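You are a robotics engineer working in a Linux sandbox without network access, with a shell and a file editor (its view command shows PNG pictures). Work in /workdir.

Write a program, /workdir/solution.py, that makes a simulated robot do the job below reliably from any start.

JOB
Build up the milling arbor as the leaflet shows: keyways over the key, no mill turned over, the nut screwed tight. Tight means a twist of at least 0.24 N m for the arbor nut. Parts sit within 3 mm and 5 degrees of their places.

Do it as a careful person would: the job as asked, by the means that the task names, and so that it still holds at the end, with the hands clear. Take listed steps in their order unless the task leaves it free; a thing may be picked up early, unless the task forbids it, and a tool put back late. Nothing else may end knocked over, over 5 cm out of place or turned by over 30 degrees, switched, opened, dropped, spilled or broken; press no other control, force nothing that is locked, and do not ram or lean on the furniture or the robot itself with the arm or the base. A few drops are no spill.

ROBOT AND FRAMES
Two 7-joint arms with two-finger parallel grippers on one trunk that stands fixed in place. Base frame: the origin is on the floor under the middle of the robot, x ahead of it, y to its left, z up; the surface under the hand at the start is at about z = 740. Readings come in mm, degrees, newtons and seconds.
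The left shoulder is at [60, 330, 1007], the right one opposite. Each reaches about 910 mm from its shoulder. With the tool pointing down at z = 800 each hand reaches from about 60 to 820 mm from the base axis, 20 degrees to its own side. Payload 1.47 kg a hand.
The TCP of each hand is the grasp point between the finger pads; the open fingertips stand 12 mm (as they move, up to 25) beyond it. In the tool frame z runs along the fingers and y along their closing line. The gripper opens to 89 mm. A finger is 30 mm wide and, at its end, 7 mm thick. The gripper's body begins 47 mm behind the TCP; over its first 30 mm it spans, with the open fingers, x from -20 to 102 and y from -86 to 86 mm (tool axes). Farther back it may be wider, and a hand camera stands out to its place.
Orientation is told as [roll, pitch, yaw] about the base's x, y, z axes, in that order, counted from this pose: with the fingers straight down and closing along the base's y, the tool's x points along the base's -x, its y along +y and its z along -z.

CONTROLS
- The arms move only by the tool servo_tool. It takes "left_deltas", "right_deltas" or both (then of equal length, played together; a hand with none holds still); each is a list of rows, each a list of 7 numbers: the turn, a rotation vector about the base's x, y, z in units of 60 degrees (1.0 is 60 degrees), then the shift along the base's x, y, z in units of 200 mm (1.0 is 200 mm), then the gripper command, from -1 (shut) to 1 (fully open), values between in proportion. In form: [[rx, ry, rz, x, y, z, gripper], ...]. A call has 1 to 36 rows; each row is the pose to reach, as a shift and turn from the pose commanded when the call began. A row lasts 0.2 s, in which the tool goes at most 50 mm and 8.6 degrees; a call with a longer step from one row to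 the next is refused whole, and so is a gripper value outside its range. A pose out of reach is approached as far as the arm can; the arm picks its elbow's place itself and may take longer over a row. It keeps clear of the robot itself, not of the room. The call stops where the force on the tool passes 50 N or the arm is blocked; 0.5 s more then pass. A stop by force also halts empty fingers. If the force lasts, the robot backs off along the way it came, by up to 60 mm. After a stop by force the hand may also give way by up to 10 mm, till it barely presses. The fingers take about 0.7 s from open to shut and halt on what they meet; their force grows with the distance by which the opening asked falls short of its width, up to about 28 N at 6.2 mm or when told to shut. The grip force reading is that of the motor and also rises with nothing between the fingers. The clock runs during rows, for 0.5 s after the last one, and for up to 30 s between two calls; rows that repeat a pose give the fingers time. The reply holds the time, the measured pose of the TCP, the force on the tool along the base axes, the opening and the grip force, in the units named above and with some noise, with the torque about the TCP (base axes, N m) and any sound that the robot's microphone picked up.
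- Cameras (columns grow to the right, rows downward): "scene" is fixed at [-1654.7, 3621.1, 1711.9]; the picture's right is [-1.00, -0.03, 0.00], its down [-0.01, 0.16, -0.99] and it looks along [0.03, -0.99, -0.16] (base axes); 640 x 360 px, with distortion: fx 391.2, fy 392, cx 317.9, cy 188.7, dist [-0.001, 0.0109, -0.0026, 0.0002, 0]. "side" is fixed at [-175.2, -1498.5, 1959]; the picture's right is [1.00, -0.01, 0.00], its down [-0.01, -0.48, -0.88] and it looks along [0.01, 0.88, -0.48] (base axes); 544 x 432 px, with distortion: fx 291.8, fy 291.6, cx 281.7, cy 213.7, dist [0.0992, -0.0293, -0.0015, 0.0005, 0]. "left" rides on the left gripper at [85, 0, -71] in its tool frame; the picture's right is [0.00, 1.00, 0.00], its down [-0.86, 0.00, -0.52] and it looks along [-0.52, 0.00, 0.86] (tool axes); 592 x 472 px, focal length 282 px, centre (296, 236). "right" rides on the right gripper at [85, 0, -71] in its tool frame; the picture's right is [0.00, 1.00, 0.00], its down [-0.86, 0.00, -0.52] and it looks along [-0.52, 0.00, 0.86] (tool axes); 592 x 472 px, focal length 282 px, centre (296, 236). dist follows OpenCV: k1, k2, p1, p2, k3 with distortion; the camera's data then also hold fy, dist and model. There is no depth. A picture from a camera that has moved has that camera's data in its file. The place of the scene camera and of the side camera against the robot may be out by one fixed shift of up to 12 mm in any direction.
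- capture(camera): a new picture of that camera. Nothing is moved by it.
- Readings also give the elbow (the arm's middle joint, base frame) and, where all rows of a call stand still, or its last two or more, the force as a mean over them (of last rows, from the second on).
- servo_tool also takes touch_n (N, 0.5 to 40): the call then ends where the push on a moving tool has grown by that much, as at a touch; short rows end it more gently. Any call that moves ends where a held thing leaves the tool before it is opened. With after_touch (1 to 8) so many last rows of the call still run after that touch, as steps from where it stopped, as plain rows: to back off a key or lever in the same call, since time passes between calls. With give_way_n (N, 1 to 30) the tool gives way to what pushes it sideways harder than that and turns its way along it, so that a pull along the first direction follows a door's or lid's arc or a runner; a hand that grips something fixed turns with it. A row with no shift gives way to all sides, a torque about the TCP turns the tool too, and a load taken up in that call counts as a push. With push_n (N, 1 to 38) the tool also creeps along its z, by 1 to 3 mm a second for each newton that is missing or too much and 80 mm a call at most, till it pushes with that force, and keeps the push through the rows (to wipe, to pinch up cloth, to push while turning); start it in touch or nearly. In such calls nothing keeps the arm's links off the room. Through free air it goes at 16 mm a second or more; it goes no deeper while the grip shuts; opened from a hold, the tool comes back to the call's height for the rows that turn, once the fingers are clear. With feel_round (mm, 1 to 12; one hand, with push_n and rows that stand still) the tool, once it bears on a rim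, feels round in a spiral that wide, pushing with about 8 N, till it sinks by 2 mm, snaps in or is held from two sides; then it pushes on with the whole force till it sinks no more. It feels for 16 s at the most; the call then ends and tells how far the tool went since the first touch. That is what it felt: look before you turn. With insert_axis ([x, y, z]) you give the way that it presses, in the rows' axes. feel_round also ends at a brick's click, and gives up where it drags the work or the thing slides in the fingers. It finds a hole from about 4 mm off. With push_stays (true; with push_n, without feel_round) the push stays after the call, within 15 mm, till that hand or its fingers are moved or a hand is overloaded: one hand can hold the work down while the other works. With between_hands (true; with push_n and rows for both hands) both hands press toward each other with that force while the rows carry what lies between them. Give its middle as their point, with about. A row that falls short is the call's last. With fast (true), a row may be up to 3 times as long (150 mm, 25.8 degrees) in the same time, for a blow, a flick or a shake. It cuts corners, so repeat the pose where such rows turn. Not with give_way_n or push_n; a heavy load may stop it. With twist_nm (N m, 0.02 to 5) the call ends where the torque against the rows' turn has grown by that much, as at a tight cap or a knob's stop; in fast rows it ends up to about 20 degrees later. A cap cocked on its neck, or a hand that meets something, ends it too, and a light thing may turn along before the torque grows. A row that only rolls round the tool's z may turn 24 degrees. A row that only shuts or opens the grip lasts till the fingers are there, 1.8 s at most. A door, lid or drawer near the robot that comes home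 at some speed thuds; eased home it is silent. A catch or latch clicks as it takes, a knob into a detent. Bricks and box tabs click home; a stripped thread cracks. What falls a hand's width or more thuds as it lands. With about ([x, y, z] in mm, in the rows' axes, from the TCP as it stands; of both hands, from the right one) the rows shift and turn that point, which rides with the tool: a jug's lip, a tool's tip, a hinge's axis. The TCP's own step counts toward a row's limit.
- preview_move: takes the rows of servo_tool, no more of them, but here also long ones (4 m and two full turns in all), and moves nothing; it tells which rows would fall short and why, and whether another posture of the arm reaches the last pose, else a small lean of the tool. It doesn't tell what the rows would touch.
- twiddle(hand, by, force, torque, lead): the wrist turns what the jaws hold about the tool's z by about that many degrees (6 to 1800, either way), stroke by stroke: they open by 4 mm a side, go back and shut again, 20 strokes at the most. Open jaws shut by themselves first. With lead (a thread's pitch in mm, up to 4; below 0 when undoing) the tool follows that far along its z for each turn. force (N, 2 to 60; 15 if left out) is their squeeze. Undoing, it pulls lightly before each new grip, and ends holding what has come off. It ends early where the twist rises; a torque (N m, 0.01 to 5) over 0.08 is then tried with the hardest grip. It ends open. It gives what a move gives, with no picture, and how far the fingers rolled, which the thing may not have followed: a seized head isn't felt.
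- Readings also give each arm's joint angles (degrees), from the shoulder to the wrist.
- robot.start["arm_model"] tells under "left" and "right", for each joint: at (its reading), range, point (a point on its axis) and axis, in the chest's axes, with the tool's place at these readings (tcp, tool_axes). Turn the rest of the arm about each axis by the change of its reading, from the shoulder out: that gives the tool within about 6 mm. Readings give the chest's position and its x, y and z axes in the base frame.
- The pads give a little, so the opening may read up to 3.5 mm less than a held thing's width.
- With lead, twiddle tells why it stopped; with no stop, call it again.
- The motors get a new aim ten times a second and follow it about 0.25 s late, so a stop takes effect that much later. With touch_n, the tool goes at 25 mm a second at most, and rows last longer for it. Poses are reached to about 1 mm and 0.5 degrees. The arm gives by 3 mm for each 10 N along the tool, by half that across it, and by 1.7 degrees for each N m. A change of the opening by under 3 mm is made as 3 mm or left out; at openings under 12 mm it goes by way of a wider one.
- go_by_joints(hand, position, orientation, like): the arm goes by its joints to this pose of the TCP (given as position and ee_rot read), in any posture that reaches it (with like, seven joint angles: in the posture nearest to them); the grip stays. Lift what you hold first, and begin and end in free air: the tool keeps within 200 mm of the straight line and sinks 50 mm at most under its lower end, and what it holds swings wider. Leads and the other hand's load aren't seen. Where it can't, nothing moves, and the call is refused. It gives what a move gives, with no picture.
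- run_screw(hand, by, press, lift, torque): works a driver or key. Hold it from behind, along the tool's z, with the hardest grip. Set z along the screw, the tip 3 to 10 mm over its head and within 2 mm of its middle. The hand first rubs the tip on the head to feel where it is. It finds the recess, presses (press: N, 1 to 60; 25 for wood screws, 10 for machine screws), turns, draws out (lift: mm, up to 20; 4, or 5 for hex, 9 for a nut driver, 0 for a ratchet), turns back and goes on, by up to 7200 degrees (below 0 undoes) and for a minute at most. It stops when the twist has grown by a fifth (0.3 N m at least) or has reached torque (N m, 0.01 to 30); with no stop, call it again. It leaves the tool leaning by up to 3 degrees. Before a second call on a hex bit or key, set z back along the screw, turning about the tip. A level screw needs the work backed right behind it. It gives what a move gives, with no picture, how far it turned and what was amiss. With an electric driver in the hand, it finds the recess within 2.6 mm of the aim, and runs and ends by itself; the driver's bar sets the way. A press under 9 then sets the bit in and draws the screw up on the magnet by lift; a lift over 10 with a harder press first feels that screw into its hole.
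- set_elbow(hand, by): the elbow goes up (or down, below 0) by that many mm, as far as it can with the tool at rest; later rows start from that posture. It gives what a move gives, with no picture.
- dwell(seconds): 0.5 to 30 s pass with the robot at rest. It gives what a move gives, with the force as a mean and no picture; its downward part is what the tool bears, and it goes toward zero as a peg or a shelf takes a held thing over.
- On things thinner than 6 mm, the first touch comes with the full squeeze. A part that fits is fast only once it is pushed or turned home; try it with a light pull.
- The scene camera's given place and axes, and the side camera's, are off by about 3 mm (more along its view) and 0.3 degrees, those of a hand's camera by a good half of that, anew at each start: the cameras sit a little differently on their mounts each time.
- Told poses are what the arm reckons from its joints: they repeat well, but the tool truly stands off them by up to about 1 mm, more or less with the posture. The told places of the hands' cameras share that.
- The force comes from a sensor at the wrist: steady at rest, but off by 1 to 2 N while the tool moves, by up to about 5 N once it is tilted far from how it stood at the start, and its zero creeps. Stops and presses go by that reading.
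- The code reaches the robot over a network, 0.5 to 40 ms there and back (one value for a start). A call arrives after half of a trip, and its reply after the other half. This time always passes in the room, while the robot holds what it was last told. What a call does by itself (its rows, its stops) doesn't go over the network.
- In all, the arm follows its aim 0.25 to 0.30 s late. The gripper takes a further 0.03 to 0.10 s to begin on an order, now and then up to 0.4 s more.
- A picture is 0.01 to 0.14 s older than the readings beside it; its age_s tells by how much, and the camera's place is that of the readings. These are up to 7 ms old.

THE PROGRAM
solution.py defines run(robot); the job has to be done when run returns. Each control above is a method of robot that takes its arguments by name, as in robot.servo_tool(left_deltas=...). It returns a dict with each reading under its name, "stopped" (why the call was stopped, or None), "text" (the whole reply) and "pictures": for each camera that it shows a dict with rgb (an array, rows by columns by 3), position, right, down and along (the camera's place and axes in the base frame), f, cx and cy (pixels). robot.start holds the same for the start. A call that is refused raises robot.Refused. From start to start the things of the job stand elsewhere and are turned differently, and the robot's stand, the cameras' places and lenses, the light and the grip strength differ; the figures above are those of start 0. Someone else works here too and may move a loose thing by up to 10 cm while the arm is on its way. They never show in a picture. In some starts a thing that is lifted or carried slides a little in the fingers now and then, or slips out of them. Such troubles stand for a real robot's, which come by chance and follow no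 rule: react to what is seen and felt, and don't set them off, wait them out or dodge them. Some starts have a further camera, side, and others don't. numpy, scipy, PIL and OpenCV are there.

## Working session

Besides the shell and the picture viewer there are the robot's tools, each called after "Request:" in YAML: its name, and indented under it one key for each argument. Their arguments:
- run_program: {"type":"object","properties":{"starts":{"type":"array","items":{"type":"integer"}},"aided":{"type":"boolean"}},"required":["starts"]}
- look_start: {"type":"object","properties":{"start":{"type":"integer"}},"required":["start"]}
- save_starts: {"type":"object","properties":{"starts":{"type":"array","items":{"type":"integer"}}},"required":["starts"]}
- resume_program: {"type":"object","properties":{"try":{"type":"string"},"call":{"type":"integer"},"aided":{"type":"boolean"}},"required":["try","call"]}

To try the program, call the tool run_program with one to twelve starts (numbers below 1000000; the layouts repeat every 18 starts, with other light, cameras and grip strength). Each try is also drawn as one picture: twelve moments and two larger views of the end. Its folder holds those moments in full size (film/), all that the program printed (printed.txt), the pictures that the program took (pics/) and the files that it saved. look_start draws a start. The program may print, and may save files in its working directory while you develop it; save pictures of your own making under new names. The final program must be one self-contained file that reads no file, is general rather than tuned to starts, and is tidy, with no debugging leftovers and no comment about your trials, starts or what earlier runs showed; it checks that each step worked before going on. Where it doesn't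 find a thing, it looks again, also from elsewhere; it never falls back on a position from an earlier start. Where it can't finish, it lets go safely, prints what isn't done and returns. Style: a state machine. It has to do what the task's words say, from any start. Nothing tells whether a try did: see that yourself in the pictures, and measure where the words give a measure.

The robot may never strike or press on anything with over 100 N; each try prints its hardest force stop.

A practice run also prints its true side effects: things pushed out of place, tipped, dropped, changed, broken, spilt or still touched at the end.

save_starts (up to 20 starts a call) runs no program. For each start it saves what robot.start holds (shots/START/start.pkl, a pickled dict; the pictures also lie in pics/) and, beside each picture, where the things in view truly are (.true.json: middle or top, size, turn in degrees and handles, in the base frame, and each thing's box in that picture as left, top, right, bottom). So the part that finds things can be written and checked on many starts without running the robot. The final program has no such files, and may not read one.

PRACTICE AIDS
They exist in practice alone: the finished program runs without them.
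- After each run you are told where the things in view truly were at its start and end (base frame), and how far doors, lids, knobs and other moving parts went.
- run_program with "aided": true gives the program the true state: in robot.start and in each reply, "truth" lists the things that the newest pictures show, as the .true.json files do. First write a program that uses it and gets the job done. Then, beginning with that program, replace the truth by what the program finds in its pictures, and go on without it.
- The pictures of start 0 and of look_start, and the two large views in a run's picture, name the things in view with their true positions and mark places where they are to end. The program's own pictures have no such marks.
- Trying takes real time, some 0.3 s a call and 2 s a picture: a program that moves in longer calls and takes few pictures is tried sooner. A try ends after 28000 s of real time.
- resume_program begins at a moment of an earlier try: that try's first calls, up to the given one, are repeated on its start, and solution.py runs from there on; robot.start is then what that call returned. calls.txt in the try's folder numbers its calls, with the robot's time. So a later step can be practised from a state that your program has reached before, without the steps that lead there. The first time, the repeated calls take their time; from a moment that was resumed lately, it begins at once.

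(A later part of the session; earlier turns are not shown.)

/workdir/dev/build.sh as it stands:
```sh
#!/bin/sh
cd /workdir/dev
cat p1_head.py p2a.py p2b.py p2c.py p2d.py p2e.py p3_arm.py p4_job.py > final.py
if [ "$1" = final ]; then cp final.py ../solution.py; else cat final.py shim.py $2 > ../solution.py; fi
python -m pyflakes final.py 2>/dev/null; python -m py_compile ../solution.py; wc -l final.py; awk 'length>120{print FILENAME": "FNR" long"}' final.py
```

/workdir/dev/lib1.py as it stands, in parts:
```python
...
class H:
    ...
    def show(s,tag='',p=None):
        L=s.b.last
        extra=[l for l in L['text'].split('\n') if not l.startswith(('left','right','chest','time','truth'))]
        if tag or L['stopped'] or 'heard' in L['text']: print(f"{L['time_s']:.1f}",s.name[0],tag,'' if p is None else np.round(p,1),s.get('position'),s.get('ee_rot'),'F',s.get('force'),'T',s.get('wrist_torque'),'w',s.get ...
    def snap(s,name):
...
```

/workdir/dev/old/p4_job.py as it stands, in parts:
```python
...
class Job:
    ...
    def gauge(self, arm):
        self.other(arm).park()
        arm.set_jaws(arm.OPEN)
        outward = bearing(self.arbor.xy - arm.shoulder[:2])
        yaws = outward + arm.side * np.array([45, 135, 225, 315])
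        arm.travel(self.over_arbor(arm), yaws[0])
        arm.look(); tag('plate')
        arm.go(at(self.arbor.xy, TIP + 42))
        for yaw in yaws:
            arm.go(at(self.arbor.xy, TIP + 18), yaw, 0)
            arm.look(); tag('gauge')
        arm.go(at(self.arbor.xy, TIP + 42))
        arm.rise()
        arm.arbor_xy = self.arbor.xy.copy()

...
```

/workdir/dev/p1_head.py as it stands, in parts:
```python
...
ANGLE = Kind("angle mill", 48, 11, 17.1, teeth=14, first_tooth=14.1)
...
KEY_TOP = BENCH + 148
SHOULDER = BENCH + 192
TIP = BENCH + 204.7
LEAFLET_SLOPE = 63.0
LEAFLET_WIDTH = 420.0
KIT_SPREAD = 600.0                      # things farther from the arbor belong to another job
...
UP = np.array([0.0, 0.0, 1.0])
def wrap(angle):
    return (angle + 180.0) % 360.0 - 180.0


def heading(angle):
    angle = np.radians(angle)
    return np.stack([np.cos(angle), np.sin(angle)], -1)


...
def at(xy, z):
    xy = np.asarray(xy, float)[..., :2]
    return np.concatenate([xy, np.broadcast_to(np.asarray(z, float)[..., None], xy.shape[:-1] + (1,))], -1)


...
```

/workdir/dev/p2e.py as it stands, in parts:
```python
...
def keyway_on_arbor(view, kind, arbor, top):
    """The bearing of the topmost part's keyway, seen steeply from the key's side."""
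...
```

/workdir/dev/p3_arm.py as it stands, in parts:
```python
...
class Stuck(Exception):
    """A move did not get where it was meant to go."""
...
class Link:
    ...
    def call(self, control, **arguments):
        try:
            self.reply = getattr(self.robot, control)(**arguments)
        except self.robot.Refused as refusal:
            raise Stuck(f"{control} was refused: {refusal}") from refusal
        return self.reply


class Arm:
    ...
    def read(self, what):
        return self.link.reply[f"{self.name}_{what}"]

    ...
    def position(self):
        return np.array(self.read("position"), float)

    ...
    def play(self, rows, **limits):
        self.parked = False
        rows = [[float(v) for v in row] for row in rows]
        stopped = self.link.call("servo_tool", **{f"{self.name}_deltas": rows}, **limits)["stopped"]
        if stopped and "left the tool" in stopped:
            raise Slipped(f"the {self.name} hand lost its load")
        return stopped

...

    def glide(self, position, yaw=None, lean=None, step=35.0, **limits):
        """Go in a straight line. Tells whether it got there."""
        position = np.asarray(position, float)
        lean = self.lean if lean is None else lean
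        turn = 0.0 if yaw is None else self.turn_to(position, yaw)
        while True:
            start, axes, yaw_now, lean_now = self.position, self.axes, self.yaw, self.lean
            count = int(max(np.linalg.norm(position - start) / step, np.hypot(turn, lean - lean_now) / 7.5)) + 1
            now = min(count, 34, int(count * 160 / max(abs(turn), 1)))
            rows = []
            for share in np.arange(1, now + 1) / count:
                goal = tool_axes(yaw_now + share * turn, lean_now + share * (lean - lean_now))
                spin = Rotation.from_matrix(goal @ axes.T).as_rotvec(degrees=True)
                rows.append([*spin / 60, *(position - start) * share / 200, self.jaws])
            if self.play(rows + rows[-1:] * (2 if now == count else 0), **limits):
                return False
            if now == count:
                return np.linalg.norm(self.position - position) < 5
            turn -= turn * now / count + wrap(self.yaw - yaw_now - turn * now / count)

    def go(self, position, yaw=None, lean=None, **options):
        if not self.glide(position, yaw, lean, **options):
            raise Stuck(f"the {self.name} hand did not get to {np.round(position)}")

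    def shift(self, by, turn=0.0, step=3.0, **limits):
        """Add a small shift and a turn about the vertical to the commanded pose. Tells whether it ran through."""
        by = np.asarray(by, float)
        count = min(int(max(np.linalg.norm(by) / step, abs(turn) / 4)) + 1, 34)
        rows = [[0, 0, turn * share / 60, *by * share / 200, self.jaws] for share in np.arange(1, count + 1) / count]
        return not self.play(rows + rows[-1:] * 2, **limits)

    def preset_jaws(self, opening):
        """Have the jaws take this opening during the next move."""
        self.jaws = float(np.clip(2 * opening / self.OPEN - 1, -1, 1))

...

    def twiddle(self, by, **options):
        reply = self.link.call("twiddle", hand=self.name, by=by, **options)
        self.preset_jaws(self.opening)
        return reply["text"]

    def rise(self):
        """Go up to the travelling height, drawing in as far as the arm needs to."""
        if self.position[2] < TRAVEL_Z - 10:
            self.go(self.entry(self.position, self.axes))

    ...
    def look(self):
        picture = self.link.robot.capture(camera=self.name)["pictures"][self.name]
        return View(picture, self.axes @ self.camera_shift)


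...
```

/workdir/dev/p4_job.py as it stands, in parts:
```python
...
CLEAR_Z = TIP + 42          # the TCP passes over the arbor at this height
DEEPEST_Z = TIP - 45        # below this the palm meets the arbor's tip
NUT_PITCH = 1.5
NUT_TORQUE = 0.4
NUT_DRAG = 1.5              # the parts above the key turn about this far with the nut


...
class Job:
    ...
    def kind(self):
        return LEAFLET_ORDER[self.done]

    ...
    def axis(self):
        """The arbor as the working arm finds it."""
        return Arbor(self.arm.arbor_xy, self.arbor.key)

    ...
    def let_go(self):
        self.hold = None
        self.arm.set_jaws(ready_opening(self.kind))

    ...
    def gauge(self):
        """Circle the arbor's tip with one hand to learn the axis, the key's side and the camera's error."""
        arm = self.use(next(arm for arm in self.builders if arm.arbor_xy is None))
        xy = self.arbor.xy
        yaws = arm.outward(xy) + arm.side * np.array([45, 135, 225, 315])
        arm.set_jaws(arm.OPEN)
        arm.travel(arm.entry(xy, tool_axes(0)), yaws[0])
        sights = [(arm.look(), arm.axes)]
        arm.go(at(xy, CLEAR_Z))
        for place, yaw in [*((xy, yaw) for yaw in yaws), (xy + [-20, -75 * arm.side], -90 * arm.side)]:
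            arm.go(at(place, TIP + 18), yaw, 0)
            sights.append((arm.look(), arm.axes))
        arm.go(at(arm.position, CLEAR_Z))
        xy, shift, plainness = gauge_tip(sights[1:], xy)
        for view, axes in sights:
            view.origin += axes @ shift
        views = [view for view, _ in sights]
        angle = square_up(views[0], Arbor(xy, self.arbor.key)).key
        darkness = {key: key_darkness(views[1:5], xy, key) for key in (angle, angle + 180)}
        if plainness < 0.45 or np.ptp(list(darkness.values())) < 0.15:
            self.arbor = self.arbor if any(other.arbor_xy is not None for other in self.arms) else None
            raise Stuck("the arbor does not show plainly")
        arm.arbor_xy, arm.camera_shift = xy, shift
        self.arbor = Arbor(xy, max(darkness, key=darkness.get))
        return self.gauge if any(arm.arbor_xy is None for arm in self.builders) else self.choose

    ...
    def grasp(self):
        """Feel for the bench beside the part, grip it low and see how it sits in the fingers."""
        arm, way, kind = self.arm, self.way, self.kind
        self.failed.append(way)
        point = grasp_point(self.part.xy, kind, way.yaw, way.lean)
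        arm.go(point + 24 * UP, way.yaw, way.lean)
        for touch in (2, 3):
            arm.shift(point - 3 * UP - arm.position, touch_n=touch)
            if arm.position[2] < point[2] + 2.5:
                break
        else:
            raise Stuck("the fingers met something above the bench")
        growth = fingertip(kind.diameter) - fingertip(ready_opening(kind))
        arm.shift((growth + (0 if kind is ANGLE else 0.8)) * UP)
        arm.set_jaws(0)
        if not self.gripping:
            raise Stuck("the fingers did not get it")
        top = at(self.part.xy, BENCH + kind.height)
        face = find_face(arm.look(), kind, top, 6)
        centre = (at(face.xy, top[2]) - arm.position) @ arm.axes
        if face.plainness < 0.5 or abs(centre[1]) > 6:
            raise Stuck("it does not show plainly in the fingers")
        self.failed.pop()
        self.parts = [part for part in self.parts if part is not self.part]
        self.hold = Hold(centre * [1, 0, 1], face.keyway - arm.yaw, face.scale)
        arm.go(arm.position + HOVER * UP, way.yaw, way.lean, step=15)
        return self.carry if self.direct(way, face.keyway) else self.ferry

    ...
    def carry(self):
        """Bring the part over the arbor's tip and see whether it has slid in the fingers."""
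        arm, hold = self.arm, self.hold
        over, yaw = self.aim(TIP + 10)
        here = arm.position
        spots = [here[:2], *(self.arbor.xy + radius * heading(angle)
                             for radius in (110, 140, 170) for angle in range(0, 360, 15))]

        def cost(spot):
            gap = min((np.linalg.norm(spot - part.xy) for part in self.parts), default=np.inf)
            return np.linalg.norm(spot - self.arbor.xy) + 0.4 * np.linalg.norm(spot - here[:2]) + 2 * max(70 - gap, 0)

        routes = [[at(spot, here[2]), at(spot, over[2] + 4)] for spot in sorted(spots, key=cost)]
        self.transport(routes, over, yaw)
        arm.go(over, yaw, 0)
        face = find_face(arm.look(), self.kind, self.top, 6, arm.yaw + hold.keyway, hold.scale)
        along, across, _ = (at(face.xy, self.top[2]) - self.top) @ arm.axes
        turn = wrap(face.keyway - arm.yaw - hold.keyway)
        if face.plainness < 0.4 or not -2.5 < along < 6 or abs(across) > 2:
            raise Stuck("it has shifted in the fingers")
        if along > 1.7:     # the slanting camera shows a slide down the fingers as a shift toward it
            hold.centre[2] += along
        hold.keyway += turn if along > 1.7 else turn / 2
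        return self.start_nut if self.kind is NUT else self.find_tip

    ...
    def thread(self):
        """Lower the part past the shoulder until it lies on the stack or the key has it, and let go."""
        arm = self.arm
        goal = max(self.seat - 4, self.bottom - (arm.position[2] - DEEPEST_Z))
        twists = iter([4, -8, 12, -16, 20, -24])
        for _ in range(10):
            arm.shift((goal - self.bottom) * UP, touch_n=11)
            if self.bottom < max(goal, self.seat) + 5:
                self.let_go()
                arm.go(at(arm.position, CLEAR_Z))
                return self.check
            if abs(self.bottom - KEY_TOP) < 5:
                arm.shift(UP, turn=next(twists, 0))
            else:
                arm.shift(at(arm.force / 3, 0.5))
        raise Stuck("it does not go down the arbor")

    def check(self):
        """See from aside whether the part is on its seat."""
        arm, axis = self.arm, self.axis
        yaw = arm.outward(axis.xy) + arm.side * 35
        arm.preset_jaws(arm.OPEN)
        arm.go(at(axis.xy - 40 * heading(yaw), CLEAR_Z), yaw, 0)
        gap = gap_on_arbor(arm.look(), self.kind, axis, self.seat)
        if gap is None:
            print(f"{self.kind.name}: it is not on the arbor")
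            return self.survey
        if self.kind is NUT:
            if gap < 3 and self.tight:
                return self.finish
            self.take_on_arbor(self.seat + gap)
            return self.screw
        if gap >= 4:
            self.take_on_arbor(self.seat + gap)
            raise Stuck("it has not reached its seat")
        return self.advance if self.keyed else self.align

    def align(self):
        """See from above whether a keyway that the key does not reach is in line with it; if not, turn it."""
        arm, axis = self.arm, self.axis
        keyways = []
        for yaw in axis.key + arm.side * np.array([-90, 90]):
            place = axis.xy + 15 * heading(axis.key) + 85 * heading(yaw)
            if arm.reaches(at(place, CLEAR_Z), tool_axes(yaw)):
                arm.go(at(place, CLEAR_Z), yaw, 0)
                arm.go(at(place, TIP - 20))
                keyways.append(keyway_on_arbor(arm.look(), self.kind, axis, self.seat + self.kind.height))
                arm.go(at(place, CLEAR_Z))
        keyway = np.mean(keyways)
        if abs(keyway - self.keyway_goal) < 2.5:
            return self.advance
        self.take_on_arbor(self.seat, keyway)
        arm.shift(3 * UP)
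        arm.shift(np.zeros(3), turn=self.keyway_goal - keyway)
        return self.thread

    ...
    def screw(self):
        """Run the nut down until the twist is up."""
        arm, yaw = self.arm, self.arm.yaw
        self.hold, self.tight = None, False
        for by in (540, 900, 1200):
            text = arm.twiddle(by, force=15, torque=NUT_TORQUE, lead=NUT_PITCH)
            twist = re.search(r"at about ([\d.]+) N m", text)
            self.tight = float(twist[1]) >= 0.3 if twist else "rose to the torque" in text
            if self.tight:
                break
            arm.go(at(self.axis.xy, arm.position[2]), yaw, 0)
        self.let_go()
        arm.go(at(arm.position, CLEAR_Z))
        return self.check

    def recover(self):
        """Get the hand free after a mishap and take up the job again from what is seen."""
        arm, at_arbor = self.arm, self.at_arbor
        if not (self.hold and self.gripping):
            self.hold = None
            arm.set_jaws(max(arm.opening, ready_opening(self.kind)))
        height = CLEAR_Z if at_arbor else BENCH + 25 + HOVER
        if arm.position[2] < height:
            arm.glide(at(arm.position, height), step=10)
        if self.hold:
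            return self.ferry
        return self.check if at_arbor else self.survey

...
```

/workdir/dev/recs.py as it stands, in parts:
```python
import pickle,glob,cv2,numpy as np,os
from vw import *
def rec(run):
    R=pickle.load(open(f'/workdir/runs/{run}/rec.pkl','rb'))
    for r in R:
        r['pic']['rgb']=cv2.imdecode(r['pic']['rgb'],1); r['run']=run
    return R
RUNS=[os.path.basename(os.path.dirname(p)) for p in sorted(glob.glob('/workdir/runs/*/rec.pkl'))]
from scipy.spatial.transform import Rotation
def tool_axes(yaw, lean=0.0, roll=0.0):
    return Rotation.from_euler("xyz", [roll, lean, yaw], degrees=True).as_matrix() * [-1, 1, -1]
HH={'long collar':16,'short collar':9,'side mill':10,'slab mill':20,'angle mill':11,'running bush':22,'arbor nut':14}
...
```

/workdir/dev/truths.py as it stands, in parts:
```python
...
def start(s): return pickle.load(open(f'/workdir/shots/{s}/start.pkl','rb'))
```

```bash
cd /workdir/runs && c() { sed 's/; the commanded pose[^]]*//; s/stopped in row//; s/q \[[^]]*\]//; s/servo . //; s/(\(left\|right\) hand)//' | cut -c1-${1:-230}; }; for r in 012_start36 012_start37; do echo == $r; n=$(grep -n -m1 "MISHAP thread" $r/log.txt | cut -d: -f1); sed -n "$((n-42)),$((n))p" $r/log.txt | grep "find_face\|STATE thread\|MISHAP" | c; sed -n "$((n-22)),$((n-11))p" $r/log.txt | c 160; sed -n "$((n+1)),$((n+22))p" $r/log.txt | c 170; done; echo == 32; grep "find_face.*angle" 012_start32/log.txt | c
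```

```text
== 012_start36
= find_face inspect long collar [507.13  93.49] sc 0.998 kw 154.5 pl 1.22 lead 0.83 off [-0.37 -0.51] TRUE ([507.0, 94.0, 748.0], 'kw', 155.0, 'tilt', 0)
= find_face grasp long collar [507.33  93.3 ] sc 1.000 kw 154.1 pl 1.23 lead 0.75 off [ 0.2  -0.19] TRUE ([507.0, 94.0, 748.0], 'kw', 155.0, 'tilt', 0)
= find_face carry long collar [590.63   0.38] sc 0.997 kw 163.7 pl 0.86 lead 0.22 off [ 0.05 -0.05] TRUE ([590.0, 1.0, 963.0], 'kw', -178.0, 'tilt', 0)
STATE thread 0 long collar ('bottom 935.0', array([-0.56,  0.  ,  9.9 ]), '226.0')
MISHAP thread long collar it does not go down the arbor [590.5  -0.8 911.3] bottom 885.4
63 102.7 {'touch_n': 4} [589.2, 0.4, 960.9] [-0.1, 0.0, -46.1] F [0.2, 0.0, -0.2] w 26.7  
STATE thread 0 long collar ('bottom 935.0', array([-0.56,  0.  ,  9.9 ]), '226.0')
64 107.5 {'touch_n': 11} [589.8, 0.3, 912.1] [0.3, -0.1, -46.1] F [0.8, -0.4, 0.7] w 26.7  [' 21 : TOUCH']
65 108.8  [589.8, 0.2, 912.6] [0.3, 0.0, -42.0] F [3.9, 0.4, -1.1] w 26.7  
66 110.4 {'touch_n': 11} [589.7, 0.2, 912.6] [0.5, -0.1, -41.9] F [1.2, -0.6, 0.6] w 26.7  [' 5 : TOUCH']
67 111.9  [589.9, -0.3, 912.8] [0.4, 0.0, -49.9] F [3.0, 0.8, -1.0] w 26.7  
68 113.7 {'touch_n': 11} [590.1, -0.1, 910.0] [0.5, 0.0, -50.2] F [1.0, 0.1, 0.5] w 26.7  [' 6 : TOUCH']
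69 115.5  [590.3, -0.1, 910.3] [0.4, 0.0, -38.4] F [0.6, 0.3, -2.1] w 26.7  
70 116.9 {'touch_n': 11} [590.3, -0.1, 910.3] [0.5, 0.0, -38.3] F [0.1, -0.1, -0.5] w 26.7  [' 5 : TOUCH']
71 118.9  [590.2, -0.7, 910.0] [0.4, -0.2, -53.8] F [-1.3, -2.3, -1.5] w 26.7  
72 120.3 {'touch_n': 11} [590.3, -0.5, 910.7] [0.6, -0.2, -54.0] F [-0.5, -0.4, 0.5] w 26.7  [' 5 : TOUCH']
73 122.5  [590.8, -0.5, 910.3] [0.7, -0.2, -34.2] F [0.3, 0.3, -2.3] w 26.7  
STATE recover 0 long collar ('bottom 885.4', array([-0.56,  0.  ,  9.9 ]), '226.0')
84 139.2  [591.1, -0.2, 987.0] [0.2, -0.2, -58.0] F [0.1, -0.2, -0.2] w 26.7  
STATE ferry 0 long collar ('bottom 961.1', array([-0.56,  0.  ,  9.9 ]), '226.0')
85 140.6  [590.9, -0.4, 1029.7] [-0.2, -0.3, -58.1] F [0.1, -0.2, -0.4] w 26.7  
86 142.4  [529.8, -120.3, 1029.2] [0.0, 0.0, -69.9] F [0.2, -0.1, -0.4] w 26.7  
87 144.7  [530.3, -119.3, 802.0] [0.0, 0.0, -69.9] F [0.1, -0.3, -0.4] w 26.7  
88 148.2 {'touch_n': 3} [530.7, -119.5, 766.2] [0.0, 0.0, -69.9] F [0.1, 0.0, 0.2] w 26.7  [' 15 : TOUCH']
89 149.6  [530.7, -119.5, 766.2] [0.0, 0.0, -69.9] F [0.0, 0.0, 0.1] w 40.9  
90 150.9  [529.7, -120.0, 801.6] [0.1, 0.0, -69.9] F [0.2, 0.0, 0.0] w 40.9  
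STATE choose 0 long collar 
= way [ 530.89 -120.03] 156.06838624148648 right left -170.0 0 0.0
STATE inspect 0 long collar 
91 153.5  [529.6, -120.4, 1030.2] [0.1, 0.0, -69.9] F [0.2, 0.0, 0.0] w 40.9  
92 155.2 go_by r  [380.1, -460.3, 1097.0] [0.0, 0.0, -100.1] F [0.1, -0.2, -0.1] w 40.9  
93 159.0 go_by l  [528.6, -118.1, 1030.1] [0.1, 0.0, -170.0] F [-0.6, 0.0, 0.0] w 88.7  
94 161.3  [530.5, -119.2, 801.3] [0.0, -0.1, -170.0] F [-0.5, -0.1, 0.1] w 40.9  
95 capture left 21
= find_face inspect long collar [ 518.81 -108.07] sc 0.972 kw 18.0 pl 0.30 lead 0.02 off [-12.08  11.96] TRUE ([571.0, -165.0, 748.0], 'kw', 168.0, 'tilt', 0)
STATE survey 0 long collar 
96 164.0  [527.2, -116.4, 1030.1] [0.0, -0.1, -170.0] F [-0.4, -0.3, 0.1] w 40.9  
97 167.8 go_by l  [560.1, 440.2, 1079.6] [0.0, 0.2, 90.2] F [-0.3, -0.2, -0.2] w 40.9  
98 capture left 22
== 012_start37
= find_face inspect short collar [554.79 268.86] sc 0.989 kw -66.4 pl 0.83 lead 0.59 off [-2.21  0.86] TRUE ([555.0, 270.0, 744.0], 'kw', -65.0, 'tilt', 0)
= find_face grasp short collar [555.27 268.83] sc 1.008 kw -67.6 pl 0.78 lead 0.51 off [ 0.49 -0.03] TRUE ([555.0, 270.0, 745.0], 'kw', -65.0, 'tilt', 0)
= find_face carry short collar [589.8  149.78] sc 0.994 kw -177.9 pl 0.85 lead 0.58 off [-0.13 -0.15] TRUE ([590.0, 150.0, 959.0], 'kw', -177.0, 'tilt', 0)
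STATE thread 2 short collar ('bottom 935.8', array([ 0.11,  0.  , 17.6 ]), '42.7')
MISHAP thread short collar it does not go down the arbor [589.9 149.8 953.4] bottom 926.8
91 157.6 {'touch_n': 4} [590.1, 149.9, 962.4] [-0.1, 0.1, 137.6] F [-0.2, 0.0, -0.1] w 26.6  
STATE thread 2 short collar ('bottom 935.8', array([ 0.11,  0.  , 17.6 ]), '42.7')
92 159.3 {'touch_n': 11} [590.1, 149.7, 957.5] [-0.1, 0.1, 137.6] F [0.0, -0.3, -0.4] w 26.6  [' 6 : TOUCH']
93 160.4  [590.1, 149.7, 957.6] [-0.1, 0.1, 137.6] F [0.0, -0.1, -0.1] w 26.6  
94 162.0 {'touch_n': 11} [590.0, 149.8, 953.9] [0.0, 0.2, 137.6] F [-0.2, -0.1, 0.7] w 26.6  [' 5 : TOUCH']
95 163.2  [590.0, 149.8, 953.9] [-0.1, 0.2, 137.6] F [-0.3, -0.2, 0.0] w 26.6  
96 164.5 {'touch_n': 11} [590.0, 149.8, 953.8] [0.0, 0.2, 137.6] F [-0.1, -0.1, 0.0] w 26.6  [' 4 : TOUCH']
97 165.7  [590.0, 149.8, 953.8] [-0.1, 0.2, 137.6] F [0.0, 0.0, 0.2] w 26.6  
98 167.1 {'touch_n': 11} [589.9, 149.8, 953.8] [0.0, 0.2, 137.6] F [0.0, -0.1, 0.4] w 26.6  [' 4 : TOUCH']
99 168.3  [589.9, 149.8, 953.8] [-0.1, 0.2, 137.6] F [-0.1, 0.1, 0.1] w 26.6  
100 169.6 {'touch_n': 11} [589.9, 149.8, 953.7] [0.0, 0.2, 137.6] F [-0.2, 0.1, 0.3] w 26.6  [' 4 : TOUCH']
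101 170.8  [589.9, 149.8, 953.7] [-0.1, 0.2, 137.6] F [-0.4, 0.2, 0.3] w 26.6  
STATE recover 2 short collar ('bottom 926.8', array([ 0.11,  0.  , 17.6 ]), '42.7')
112 185.2  [589.5, 150.0, 987.0] [-0.1, 0.1, 137.6] F [0.1, 0.0, -0.2] w 26.6  
STATE ferry 2 short collar ('bottom 960.4', array([ 0.11,  0.  , 17.6 ]), '42.7')
113 186.6  [589.2, 149.9, 1030.4] [0.2, -0.1, 137.6] F [0.0, 0.2, 0.1] w 26.6  
114 188.4  [470.3, 119.9, 1028.8] [0.0, 0.2, 139.6] F [-0.2, 0.0, -0.3] w 26.6  
115 190.8  [469.2, 120.5, 801.8] [0.1, 0.0, 140.2] F [-0.2, 0.1, 0.0] w 26.6  
116 193.8 {'touch_n': 3} [469.9, 120.5, 770.4] [0.1, -0.1, 140.2] F [-0.3, 0.1, 0.0] w 26.6  [' 13 : TOUCH']
117 195.2  [469.9, 120.5, 770.5] [0.1, -0.1, 140.2] F [-0.2, -0.1, 0.3] w 41.0  
118 196.4  [469.8, 119.5, 802.5] [0.1, -0.1, 140.2] F [-0.1, 0.0, 0.3] w 41.0  
STATE choose 2 short collar 
= way [469.94 120.43] 182.93925643422986 left left -130.0 0 0.0
STATE inspect 2 short collar 
119 198.9  [469.5, 119.2, 1029.5] [0.1, -0.1, 140.2] F [-0.2, -0.1, 0.5] w 41.0  
120 201.5 go_by l  [469.6, 120.3, 1029.3] [0.0, 0.2, -130.1] F [-0.1, 0.0, 0.2] w 41.0  
121 203.8  [470.6, 120.4, 802.3] [0.0, -0.2, -129.7] F [-0.1, -0.1, 0.3] w 41.0  
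122 capture left 23
= find_face inspect short collar [469.8 119.9] sc 0.989 kw -173.4 pl 0.80 lead 0.47 off [-0.14 -0.53] TRUE ([470.0, 121.0, 744.0], 'kw', -175.0, 'tilt', 0)
STATE grasp 2 short collar 
123 205.3  [469.7, 120.3, 788.1] [0.0, -0.2, -130.2] F [0.0, 0.0, 0.3] w 41.0  
124 207.9 {'touch_n': 2} [469.8, 119.8, 764.3] [0.0, -0.2, -130.2] F [0.1, -0.2, 0.6] w 41.0  [' 11 : TOUCH']
125 209.1  [469.7, 119.6, 766.2] [0.0, -0.2, -130.2] F [0.0, 0.0, 0.0] w 41.0  
126 210.5  [469.7, 119.6, 766.2] [0.1, -0.2, -130.2] F [0.1, -0.2, 0.1] w 26.6  
== 32
= find_face inspect angle mill [ 595.52 -221.73] sc 0.970 kw 170.8 pl 0.78 lead 0.48 off [ 1.02 -2.23] TRUE ([596.0, -221.0, 745.0], 'kw', 171.0, 'tilt', 0)
= find_face grasp angle mill [ 595.18 -222.59] sc 0.979 kw 170.4 pl 0.97 lead 0.73 off [-0.35 -0.86] TRUE ([596.0, -221.0, 746.0], 'kw', 171.0, 'tilt', 0)
= find_face carry angle mill [590.72 -50.6 ] sc 1.002 kw 153.6 pl 0.63 lead 0.03 off [0.57 0.09] TRUE ([591.0, -50.0, 960.0], 'kw', -179.0, 'tilt', 0)
= find_face inspect angle mill [601.76 100.47] sc 0.996 kw -15.8 pl 0.26 lead 0.06 off [11.8  10.23] TRUE ([520.0, 81.0, 745.0], 'kw', -138.0, 'tilt', 0)
= find_face inspect angle mill [519.94  81.04] sc 0.970 kw -138.3 pl 0.85 lead 0.62 off [0.44 0.54] TRUE ([520.0, 81.0, 745.0], 'kw', -138.0, 'tilt', 0)
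= find_face grasp angle mill [519.51  80.93] sc 0.988 kw -138.5 pl 1.02 lead 0.77 off [-0.44 -0.11] TRUE ([520.0, 81.0, 746.0], 'kw', -138.0, 'tilt', 0)
= find_face carry angle mill [590.29 -50.05] sc 0.991 kw 179.5 pl 0.82 lead 0.09 off [ 0.35 -0.16] TRUE ([591.0, -50.0, 960.0], 'kw', -179.0, 'tilt', 0)
```

```bash
cd /workdir/dev && cat > st1.py <<'E'
import re,glob,sys,numpy as np
from recs import tool_axes
rows=[]
for f in sorted(sum([glob.glob(f'/workdir/runs/{p}*/log.txt') for p in sys.argv[1:]],[])):
    L=open(f).read().split('\n'); ax={}
    def pose(l):
        m=re.match(r'\d+ [\d.]+ servo (.) (\{.*?\})? ?\[(.*?)\] \[(.*?)\] F \[(.*?)\]',l)
        return m and (m[1],*[np.array(eval(m[i])) for i in (3,4,5)])
    for i,l in enumerate(L):
        if l.startswith('= gauge_tip'):
            ax[pose(L[i-1])[0]]=np.array([float(v) for v in re.search(r'\[(.*?)\]',l)[1].split()])
        if l.startswith('STATE thread') and 'touch_n\': 4' in L[i-1]:
            h,p,e,F=pose(L[i-1]); c=np.array(eval(re.search(r'array\((.*?)\)',l)[1])); A=tool_axes(e[2],e[1],e[0])
            b0=float(re.search(r'bottom ([\d.]+)',l)[1]); err=(p+A@c)[:2]-ax[h]
            T=[];j=i+1
            while not L[j].startswith(('STATE','MISHAP')):
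                q=pose(L[j])
                if q and 'touch_n' in L[j]: T.append((round(b0+q[1][2]-p[2],1),q[3],q[1]))
                j+=1
            caught=[t[0] for t in T if t[0]>924]
            rows.append((f.split('/')[3],l.split()[2],h,(np.append(err,0)@A)[:2].round(1),caught,[t[0] for t in T if 884<t[0]<893 and int(l.split()[2])<8],(T[0][1]@A)[:2].round(1),'FAIL' if L[j].startswith('MISHAP') else ''))
print(len(rows),'caught',sum(bool(r[4]) for r in rows),'key',sum(bool(r[5]) for r in rows))
for r in rows:
    if r[4] or r[5]: print(r[0][4:],*r[1:4],[float(v) for v in r[4][:4]],[float(v) for v in r[5][:3]],*r[6:])
E=np.array([r[3] for r in rows if not r[4]]); print('free',E.mean(0),E.std(0)); E=np.array([r[3] for r in rows if r[4]]); print('caught',E.mean(0),E.std(0))
E
python st1.py 011 012
```

```text
146 caught 32 key 1
start30 0 l [ 0.2 -0.4] [931.2] [] [0.1 0.7] 
start30 1 l [-0.   0.3] [930.6, 930.7] [] [-0.2 -0.4] 
start30 5 l [0.3 0.3] [930.8] [] [ 0.2 -1.2] 
start31 5 l [0.7 0.5] [930.6] [] [-0.4 -0.1] 
start31 9 l [ 0.3 -0.3] [930.2] [] [-0.2  0.5] 
start32 2 l [ 0.5 -0.3] [927.0, 926.8, 926.5, 927.4] [] [-0.2 -0.2] 
start32 3 r [-0.3 -0.1] [931.1] [] [-0.8  0. ] 
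start32 7 r [-0.2  0.2] [932.2, 926.7, 926.7, 926.7] [] [0.  0.7] FAIL
start32 9 l [-0.5  0.3] [931.3] [] [ 1.1 -0.8] 
start34 2 l [-0.1 -0.1] [931.1] [] [0.2 1.3] 
start34 3 l [0.  0.8] [930.7, 930.8] [] [ 0.1 -1.1] 
start34 5 l [0.5 0.1] [930.8] [] [-0.9  1.3] 
start34 6 l [0.2 0.1] [930.7] [] [ 0.1 -1. ] 
start35 6 r [0.5 0.3] [932.0, 931.1, 930.8] [] [-0.4  0.3] 
start35 10 r [0.1 0.2] [930.2] [] [0.3 0.7] 
start36 0 r [ 0.2 -0.3] [] [886.2, 886.7, 884.1] [-0.8  0.3] FAIL
start37 1 l [ 0.6 -0.5] [931.5] [] [-0.4  1.2] 
start37 2 l [ 0.1 -0.5] [930.9, 927.3, 927.2, 927.2] [] [0.2 0.2] FAIL
start37 5 l [ 0.1 -0.2] [930.8] [] [-0.1 -0. ] 
start37 10 l [0.1 0.3] [930.8, 930.6, 930.8] [] [ 0.  -0.4] 
start38 3 l [-0.8  0.6] [931.9, 930.9] [] [-0.4 -0.7] 
start38 5 r [0.4 0.5] [929.5] [] [-1.2  0.3] 
start39 4 l [-0.5  0.6] [931.3, 928.9] [] [-0.1  0. ] 
start40 0 r [-0.3 -0.4] [931.1] [] [-0.7  1. ] 
start40 1 r [0.  1.1] [930.9] [] [-0.4 -1.2] 
start40 4 r [-0.2  0.5] [930.1] [] [-0.1  0.4] 
start40 5 r [ 0.1 -0.8] [931.8] [] [-1.   0.9] 
start40 6 r [ 0.6 -0.1] [930.2] [] [-1.4  2.8] 
start40 7 r [ 0.1 -0.4] [931.0, 930.1] [] [-0.7  0.2] 
start40 8 r [0.1 0.3] [931.1, 931.2] [] [ 0.6 -0.3] 
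start40 9 r [-0.1 -0.2] [930.9, 930.7] [] [-1.   0.2] 
start43 2 l [ 0.  -0.3] [930.9] [] [0.3 0.5] 
start43 6 l [0.6 0.3] [931.1] [] [-0.6 -1.1] 
free [ 0.02982456 -0.00701754] [0.32818743 0.39619225]
caught [0.096875 0.084375] [0.35043221 0.42654819]
```

```bash
cd /workdir/runs && c() { sed 's/; the commanded pose[^]]*//; s/stopped in row//; s/q \[[^]]*\]//; s/servo . //; s/(\(left\|right\) hand)//' | cut -c1-${1:-230}; }; grep -A16 "STATE thread 2" 012_start32/log.txt | c 150; echo; grep -B3 -A3 "MISHAP" 012_start34/log.txt | c 200; grep "= way" 012_start34/log.txt | tail -9;  grep -B3 "MISHAP.*did not get to" 012_start36/log.txt | c 200; grep -h "MISHAP.*lost" 01[12]*/log.txt
```

```text
STATE thread 2 short collar ('bottom 935.8', array([-0.54,  0.  , 17.3 ]), '44.7')
117 206.2 {'touch_n': 11} [590.2, -49.7, 953.3] [0.0, 0.0, 135.7] F [0.0, 0.3, 0.4] w 26.8  [' 6 : TOUCH']
118 207.3  [590.3, -49.7, 953.3] [0.0, -0.2, 135.7] F [-2.3, 1.7, -0.2] w 26.8  
119 208.7 {'touch_n': 11} [590.2, -49.7, 953.1] [0.0, 0.0, 135.7] F [-0.3, 0.4, 0.1] w 26.8  [' 4 : TOUCH']
120 209.9  [590.3, -49.7, 953.1] [0.0, -0.1, 135.7] F [-2.8, 1.9, 1.0] w 26.8  
121 211.4 {'touch_n': 11} [590.2, -49.7, 952.8] [0.0, 0.0, 135.7] F [-0.1, 0.2, 0.0] w 26.8  [' 5 : TOUCH']
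122 212.6  [590.3, -49.7, 952.8] [0.0, -0.1, 135.7] F [-2.7, 1.8, 0.8] w 26.8  
123 214.0 {'touch_n': 11} [590.2, -49.8, 953.7] [0.0, 0.1, 135.7] F [0.0, 0.3, 0.0] w 26.8  [' 5 : TOUCH']
124 215.2  [590.2, -49.7, 952.3] [0.0, 0.0, 135.7] F [0.1, 0.0, -0.2] w 26.8  
125 219.8 {'touch_n': 11} [590.2, -49.7, 902.7] [0.0, -0.1, 135.7] F [-4.1, 2.0, 4.1] w 26.8  
126 221.6  [590.2, -49.6, 902.6] [0.0, 0.0, 135.7] F [0.1, -0.2, 0.2] w 41.1  
127 223.2  [590.3, -49.8, 984.1] [0.0, 0.0, 135.7] F [0.2, 0.0, 0.0] w 41.1  
STATE check 2 short collar 
128 227.9  [550.9, -49.0, 986.5] [0.1, 0.1, -0.5] F [0.1, 0.1, 0.3] w 88.9  
129 capture left 31
= gap_on_arbor check short collar -1.75 TRUE ([590.0, -50.0, 816.0], 'kw', -179.0, 'tilt', 0)
STATE advance 2 short collar 

220 388.7 {'touch_n': 2} [751.2, 132.4, 761.9] [-0.1, -3.9, 19.6] F [-0.3, 0.5, 0.3] w 61.5  [' 10 : TOUCH']
221 389.9  [751.5, 132.5, 764.0] [-0.2, -3.9, 19.6] F [-0.3, 0.3, -0.4] w 61.5  
222 391.2  [751.9, 132.2, 767.9] [-0.1, -4.1, 19.6] F [0.1, 0.5, 3.9] w 42.0  
MISHAP grasp angle mill the fingers did not get it [751.9 132.2 767.9] 
STATE recover 7 angle mill 
223 393.3  [751.9, 132.4, 768.2] [-0.2, -3.9, 19.6] F [-0.5, 0.4, -0.5] w 62.4  
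224 395.1  [751.1, 132.8, 799.0] [-0.2, -3.9, 19.6] F [-0.4, 0.4, -0.4] w 62.4  
= way [747.5 128.5] None left left 20.0 -4.0 15.8
= way [747.5 131.5] None right left 20.0 -8.0 27.6
= way [590.11  -0.02] -138.04285659798478 left left -140.0 0 0.0
= way [750.5 245.5] None left left 20.0 0 6.7
= way [751.8  245.61] -135.22867853485076 left left -30.0 0 14.8
= way [ 683. -245.] None left right -180.0 0.0 0.0
= way [530.29 -89.61] -57.58519317754212 right left -180.0 0 0.0
= way [671.  94.] None left left 160.0 0 1.4
= way [459.5 377.5] None left left -180.0 0 0.0
437 774.4 {'touch_n': 11} [590.0, 0.2, 945.4] [-0.2, 0.2, 95.5] F [-3.6, 2.2, 8.3] w 26.7  
438 776.1  [590.0, 0.3, 945.5] [-0.2, 0.2, 95.5] F [-0.4, -0.3, 0.1] w 40.9  
439 777.5  [589.9, 0.4, 981.1] [0.3, 0.1, 95.5] F [-0.4, -0.2, -0.1] w 40.9  
MISHAP thread long collar the left hand did not get to [590.   0. 987.] [589.9   0.4 981.1] 
MISHAP carry slab mill the left hand lost its load [570.5 -19.7 962.8] bottom 937.1
MISHAP carry long collar the left hand lost its load [694.2 195.3 804.6] bottom 777.8
MISHAP carry running bush the left hand lost its load [541.9 -68.9 804.4] bottom 778.8
MISHAP carry long collar the right hand lost its load [ 553.8 -134.7  984.9] bottom 959.0
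MISHAP grasp long collar the left hand lost its load [ 555.6 -135.   803.7] bottom 778.3
MISHAP carry short collar the left hand lost its load [689.1 429.  803.8] bottom 777.5
MISHAP carry angle mill the left hand lost its load [462.1 208.8 972.1] bottom 948.4
MISHAP carry angle mill the left hand lost its load [630.2 309.8 800.6] bottom 777.5
```

```bash
cd /workdir && cat > solution.py <<'E'
import numpy as np
def run(robot):
    H='left' if robot.start['left_gripper_width']<60 and robot.start['left_position'][2]<1000 else 'right'
    def mv(d,rot=(0,0,0),n=1,**k):
        rows=[[*(np.array(rot)*s/n/60),*(np.array(d)*s/n/200),-1] for s in list(range(1,n+1))+[n,n]]
        r=robot.servo_tool(**{H+'_deltas':[[float(v) for v in x] for x in rows]},**k); print(d,rot,k,r[H+'_position'],r[H+'_force'],r[H+'_wrist_torque'],bool(r['stopped'])); return r
    T=robot.capture(camera=H)['truth']; print([(t['name'],t['centre'],t['tilt']) for t in T if t['centre'][2]>900])
    z0=robot.start[H+'_position'][2]
    mv((0,0,-3))
    T=robot.capture(camera=H)['truth']; print([(t['name'],t['centre'],t['tilt']) for t in T if t['centre'][2]>900])
    for a in (3,-6,6,-3):
        r=mv((0,0,0),(0,0,a),2)
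    for d in ((1,0),(-1,1),(-1,-1),(1,-1),(0,1)):
        r=mv((*d,0))
E
```

```text
(no output)
```

Request:
resume_program:
  try: "012_start37"
  call: 96
  aided: true

```text
start 37: the program ran to its end; ended at 177 s after 12 calls; force stops 0; side effects: ga short is still touched; picture: runs/014_start37/film.png
truly, at the start (base frame, mm): long collar middle [416.0, 366.0, 748.0], turned -177.0 degrees; side mill middle [661.0, 299.0, 745.0], turned 5.0 degrees; short collar middle [673.0, 151.0, 744.0], turned 144.0 degrees; slab mill middle [554.0, -4.0, 750.0], turned 71.0 degrees; short collar middle [745.0, 490.0, 744.0], turned -146.0 degrees; side mill middle [723.0, 64.0, 745.0], turned -137.0 degrees; long collar middle [734.0, 369.0, 748.0], turned 96.0 degrees; angle mill middle [462.0, 209.0, 745.0], turned 37.0 degrees; short collar middle [555.0, 270.0, 744.0], turned 25.0 degrees; running bush middle [647.0, 48.0, 751.0], turned 76.0 degrees; long collar middle [642.0, 446.0, 748.0], turned 102.0 degrees; arbor nut middle [470.0, 485.0, 747.0], turned -131.0 degrees
truly, at the end (base frame, mm): side mill middle [590.0, 150.0, 807.0], turned -90.0 degrees; short collar middle [673.0, 151.0, 744.0], turned 144.0 degrees; slab mill middle [554.0, -4.0, 750.0], turned 71.0 degrees; short collar middle [745.0, 490.0, 744.0], turned -146.0 degrees; side mill middle [723.0, 64.0, 745.0], turned -137.0 degrees; long collar middle [734.0, 369.0, 748.0], turned 96.0 degrees; angle mill middle [462.0, 209.0, 745.0], turned 37.0 degrees; short collar middle [590.0, 150.0, 931.0], turned -88.0 degrees; running bush middle [647.0, 48.0, 751.0], turned 76.0 degrees; long collar middle [642.0, 446.0, 748.0], turned 102.0 degrees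; arbor nut middle [470.0, 485.0, 747.0], turned -131.0 degrees; leaflet middle [872.0, 226.0, 873.0], turned -90.0 degrees; cover nut middle [570.0, -530.0, 747.0], turned 90.0 degrees; wear plate middle [560.0, -660.0, 759.0], turned -90.0 degrees; cover nut middle [640.0, -530.0, 747.0], turned 90.0 degrees; plate rest middle [560.0, -660.0, 748.0], turned -90.0 degrees
[('short collar', [590.0, 150.0, 932.0], 7)]
(0, 0, -3) (0, 0, 0) {} [589.9, 149.9, 954.0] [-2.4, 1.0, 5.0] [0.0, 0.01, -0.01] False
[('short collar', [590.0, 150.0, 932.0], 7)]
(0, 0, 0) (0, 0, 3) {} [590.1, 150.0, 953.8] [-2.2, 1.5, 4.8] [0.0, 0.03, 0.0] False
(0, 0, 0) (0, 0, -6) {} [589.9, 149.9, 953.6] [-2.8, 1.0, 5.2] [0.0, -0.04, 0.0] False
(0, 0, 0) (0, 0, 6) {} [589.8, 149.9, 953.0] [-1.8, 2.5, 3.7] [0.03, -0.05, 0.0] False
(0, 0, 0) (0, 0, -3) {} [589.8, 149.8, 952.8] [-1.5, 1.0, 3.4] [0.01, 0.02, -0.01] False
(1, 0, 0) (0, 0, 0) {} [589.9, 149.9, 952.7] [-4.0, 1.7, 4.0] [-0.01, 0.05, -0.02] False
(-1, 1, 0) (0, 0, 0) {} [589.8, 149.9, 952.6] [-1.6, 0.9, 3.3] [0.02, 0.01, -0.01] False
(-1, -1, 0) (0, 0, 0) {} [589.7, 149.9, 952.6] [1.2, 0.3, 3.3] [-0.03, -0.05, -0.02] False
(1, -1, 0) (0, 0, 0) {} [589.7, 149.8, 952.5] [-1.6, 2.2, 3.9] [0.01, 0.0, -0.02] False
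(0, 1, 0) (0, 0, 0) {} [589.8, 149.8, 952.4] [-1.8, 2.1, 3.7] [0.03, -0.01, -0.02] False
```

Request:
resume_program:
  try: "012_start32"
  call: 243
  aided: true

```text
start 32: the program ran to its end; ended at 444 s after 12 calls; force stops 0; side effects: ga angle is still touched; picture: runs/015_start32/film.png
truly, at the start (base frame, mm): long collar middle [713.0, 281.0, 748.0], turned 139.0 degrees; side mill middle [556.0, -431.0, 745.0], turned -22.0 degrees; short collar middle [730.0, 131.0, 744.0], turned -30.0 degrees; slab mill middle [717.0, -412.0, 750.0], turned -163.0 degrees; short collar middle [671.0, 19.0, 744.0], turned -101.0 degrees; side mill middle [376.0, -250.0, 745.0], turned 108.0 degrees; long collar middle [688.0, -44.0, 748.0], turned 172.0 degrees; angle mill middle [596.0, -221.0, 745.0], turned -99.0 degrees; short collar middle [588.0, 65.0, 744.0], turned 36.0 degrees; running bush middle [500.0, -181.0, 751.0], turned -36.0 degrees; long collar middle [378.0, 244.0, 748.0], turned 39.0 degrees; arbor nut middle [468.0, -31.0, 747.0], turned -152.0 degrees
truly, at the end (base frame, mm): long collar middle [590.0, -50.0, 794.0], turned -89.0 degrees; side mill middle [590.0, -50.0, 855.0], turned -89.0 degrees; short collar middle [730.0, 131.0, 744.0], turned -30.0 degrees; slab mill middle [590.0, -50.0, 831.0], turned -89.0 degrees; short collar middle [590.0, -50.0, 845.0], turned -90.0 degrees; side mill middle [590.0, -50.0, 807.0], turned -92.0 degrees; long collar middle [688.0, -44.0, 748.0], turned 172.0 degrees; angle mill middle [591.0, -50.0, 933.0], turned -75.0 degrees; short collar middle [590.0, -50.0, 816.0], turned -89.0 degrees; running bush middle [500.0, -181.0, 751.0], turned -36.0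 degrees; long collar middle [590.0, -50.0, 868.0], turned -88.0 degrees; arbor nut middle [468.0, -31.0, 747.0], turned -152.0 degrees; leaflet middle [874.0, -6.0, 873.0], turned -91.0 degrees
[('angle mill', [591.0, -50.0, 933.0], 9)]
(0, 0, -3) (0, 0, 0) {} [591.0, -50.5, 949.7] [-1.4, -1.6, 4.2] [0.08, 0.11, -0.01] False
[('angle mill', [591.0, -50.0, 933.0], 9)]
(0, 0, 0) (0, 0, 3) {} [591.0, -50.5, 949.8] [-3.5, -2.3, 5.1] [0.08, 0.14, -0.02] False
(0, 0, 0) (0, 0, -6) {} [591.0, -50.6, 949.7] [-1.6, -1.8, 4.2] [0.12, 0.09, 0.01] False
(0, 0, 0) (0, 0, 6) {} [590.9, -50.5, 949.8] [-3.1, -2.2, 4.9] [0.07, 0.18, -0.02] False
(0, 0, 0) (0, 0, -3) {} [591.0, -50.6, 949.7] [-3.4, -2.0, 4.9] [0.07, 0.13, 0.0] False
(1, 0, 0) (0, 0, 0) {} [591.0, -50.6, 949.7] [-3.4, -2.1, 4.9] [0.09, 0.13, -0.01] False
(-1, 1, 0) (0, 0, 0) {} [591.0, -50.5, 949.7] [-2.7, -3.2, 5.0] [0.05, 0.12, -0.01] False
(-1, -1, 0) (0, 0, 0) {} [591.0, -50.6, 949.7] [-1.4, -1.8, 4.4] [0.08, 0.1, -0.01] False
(1, -1, 0) (0, 0, 0) {} [591.0, -50.6, 949.7] [-2.2, -0.4, 4.2] [0.1, 0.09, -0.01] False
(0, 1, 0) (0, 0, 0) {} [591.0, -50.6, 949.7] [-3.5, -2.0, 4.9] [0.07, 0.12, -0.01] False
```

```bash
cd /workdir/dev && cat > ed.py <<'E'
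def sub(f,a,b):
    s=open(f).read(); assert s.count(a)==1,(f,s.count(a),a); open(f,'w').write(s.replace(a,b))
def between(f,a,b,new):
    s=open(f).read(); i=s.index(a); j=s.index(b,i); open(f,'w').write(s[:i]+new+s[j:])
E
python - <<'E'
from ed import *
sub('p3_arm.py','''        if not self.glide(position, yaw, lean, **options):
            raise''','''        """Glide there; near full stretch the arm lags and needs a second call."""
        if not any(self.glide(position, yaw, lean, **options) for _ in range(2)):
            raise''')
sub('p3_arm.py','''            if self.play(rows + rows[-1:] * (2 if now == count else 0), **limits):
                return False
''','''            stopped = self.play(rows + rows[-1:] * (2 if now == count else 0))
            if stopped:
                raise Stuck(f"the {self.name} hand was stopped: {stopped}")
''')
sub('p3_arm.py','step=35.0, **limits):','step=35.0):')
between('p3_arm.py','    def twiddle(','    def rise(','''    def twiddle(self, by, torque):
        """Screw clockwise, stroke by stroke. Tells the twist at which it stopped, or 0 if it ran through."""
        stopped = self.link.call("twiddle", hand=self.name, by=by, force=15, torque=torque, lead=NUT_PITCH)["stopped"]
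        self.preset_jaws(self.opening)
        reached = re.search(r"at about ([\\d.]+) N m", stopped or "")
        return float(reached[1]) if reached else torque * ("rose to the torque" in (stopped or ""))

''')
sub('p1_head.py','LEAFLET_SLOPE = 63.0\n','NUT_PITCH = 1.5\nLEAFLET_SLOPE = 63.0\n')
J='p4_job.py'
sub(J,'''NUT_PITCH = 1.5
NUT_TORQUE = 0.4
NUT_DRAG = 1.5              # the parts above the key turn about this far with the nut
''','''SEATED_TWIST = 0.06         # N m; the nut has met the stack
TIGHT_TWISTS = (0.32, 0.29, 0.26)   # N m; the lower ones are for fingers that slip before the first
NUT_DRAG = 1.0              # the parts above the key turn about this far with the nut
''')
sub(J,'''        for place, yaw in [*((xy, yaw) for yaw in yaws), (xy + [-20, -75 * arm.side], -90 * arm.side)]:
            arm.go(at(place, TIP + 18), yaw, 0)
            sights.append((arm.look(), arm.axes))
''','''        for yaw in yaws:
            arm.go(at(xy, TIP + 18), yaw, 0)
            sights.append((arm.look(), arm.axes))
        arm.go(at(xy + 75 * heading(yaws[2]), TIP + 18), yaws[2], 0)
        sights.append((arm.look(), arm.axes))
''')
sub(J,"(0 if kind is ANGLE else 0.8)) * UP)","(-1.0 if kind is ANGLE else 0.8)) * UP)   # the angle mill has only a low rim to hold")
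sub(J,'''        turn = wrap(face.keyway - arm.yaw - hold.keyway)
''','')
sub(J,'''        hold.keyway += turn if along > 1.7 else turn / 2
''','')
between(J,'''        twists = iter(''','''    def check(''','''        twists, stalls = iter([4, -8, 12, -16, 20, -24]), 0
        while stalls < 4:
            before = self.bottom
            if before < SHOULDER - 6 or arm.shift((max(goal, SHOULDER - 9) - before) * UP, step=1.5, touch_n=11):
                arm.shift((goal - self.bottom) * UP, touch_n=11)
            if self.bottom < max(goal, self.seat) + 5:
                self.let_go()
                arm.go(at(arm.position, CLEAR_Z))
                return self.check
            twist = next(twists, 0) if abs(self.bottom - KEY_TOP) < 5 else 0
            arm.shift(at(arm.force / 3, 0.7), turn=twist)
            stalls += not twist and self.bottom > before - 1
        raise Stuck("it does not go down the arbor")

''')
between(J,'''        keyways = []
''','''            return self.advance
        self.take_on''','''        yaw = max(axis.key + np.array([-90, 90]), key=lambda yaw: heading(yaw) @ (arm.shoulder[:2] - axis.xy))
        place = axis.xy + 15 * heading(axis.key) + 85 * heading(yaw)
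        arm.go(at(place, CLEAR_Z), yaw, 0)
        arm.go(at(place, TIP - 20))
        keyway = keyway_on_arbor(arm.look(), self.kind, axis, self.seat + self.kind.height)
        arm.go(at(place, CLEAR_Z))
        if abs(keyway - self.keyway_goal) < 1.8:
''')
between(J,'''        """Run the nut down until''','''    def recover(''','''        """Run the nut down to the stack, then tighten it in one short go, as more strokes would drag the collars."""
        arm, yaw = self.arm, self.arm.yaw
        self.hold = None

        def twiddle(by, torque):
            twist = arm.twiddle(by, torque)
            arm.go(at(self.axis.xy, arm.position[2]), yaw, 0)
            return twist

        seated = any(twiddle(by, SEATED_TWIST) for by in (540, 720, 720, 720, 720))
        self.tight = seated and any(twiddle(120, torque) >= TIGHT_TWISTS[-1] for torque in TIGHT_TWISTS)
        self.let_go()
        arm.go(at(arm.position, CLEAR_Z))
        return self.check

''')
E
./build.sh dev
```

```text
1273 final.py
```

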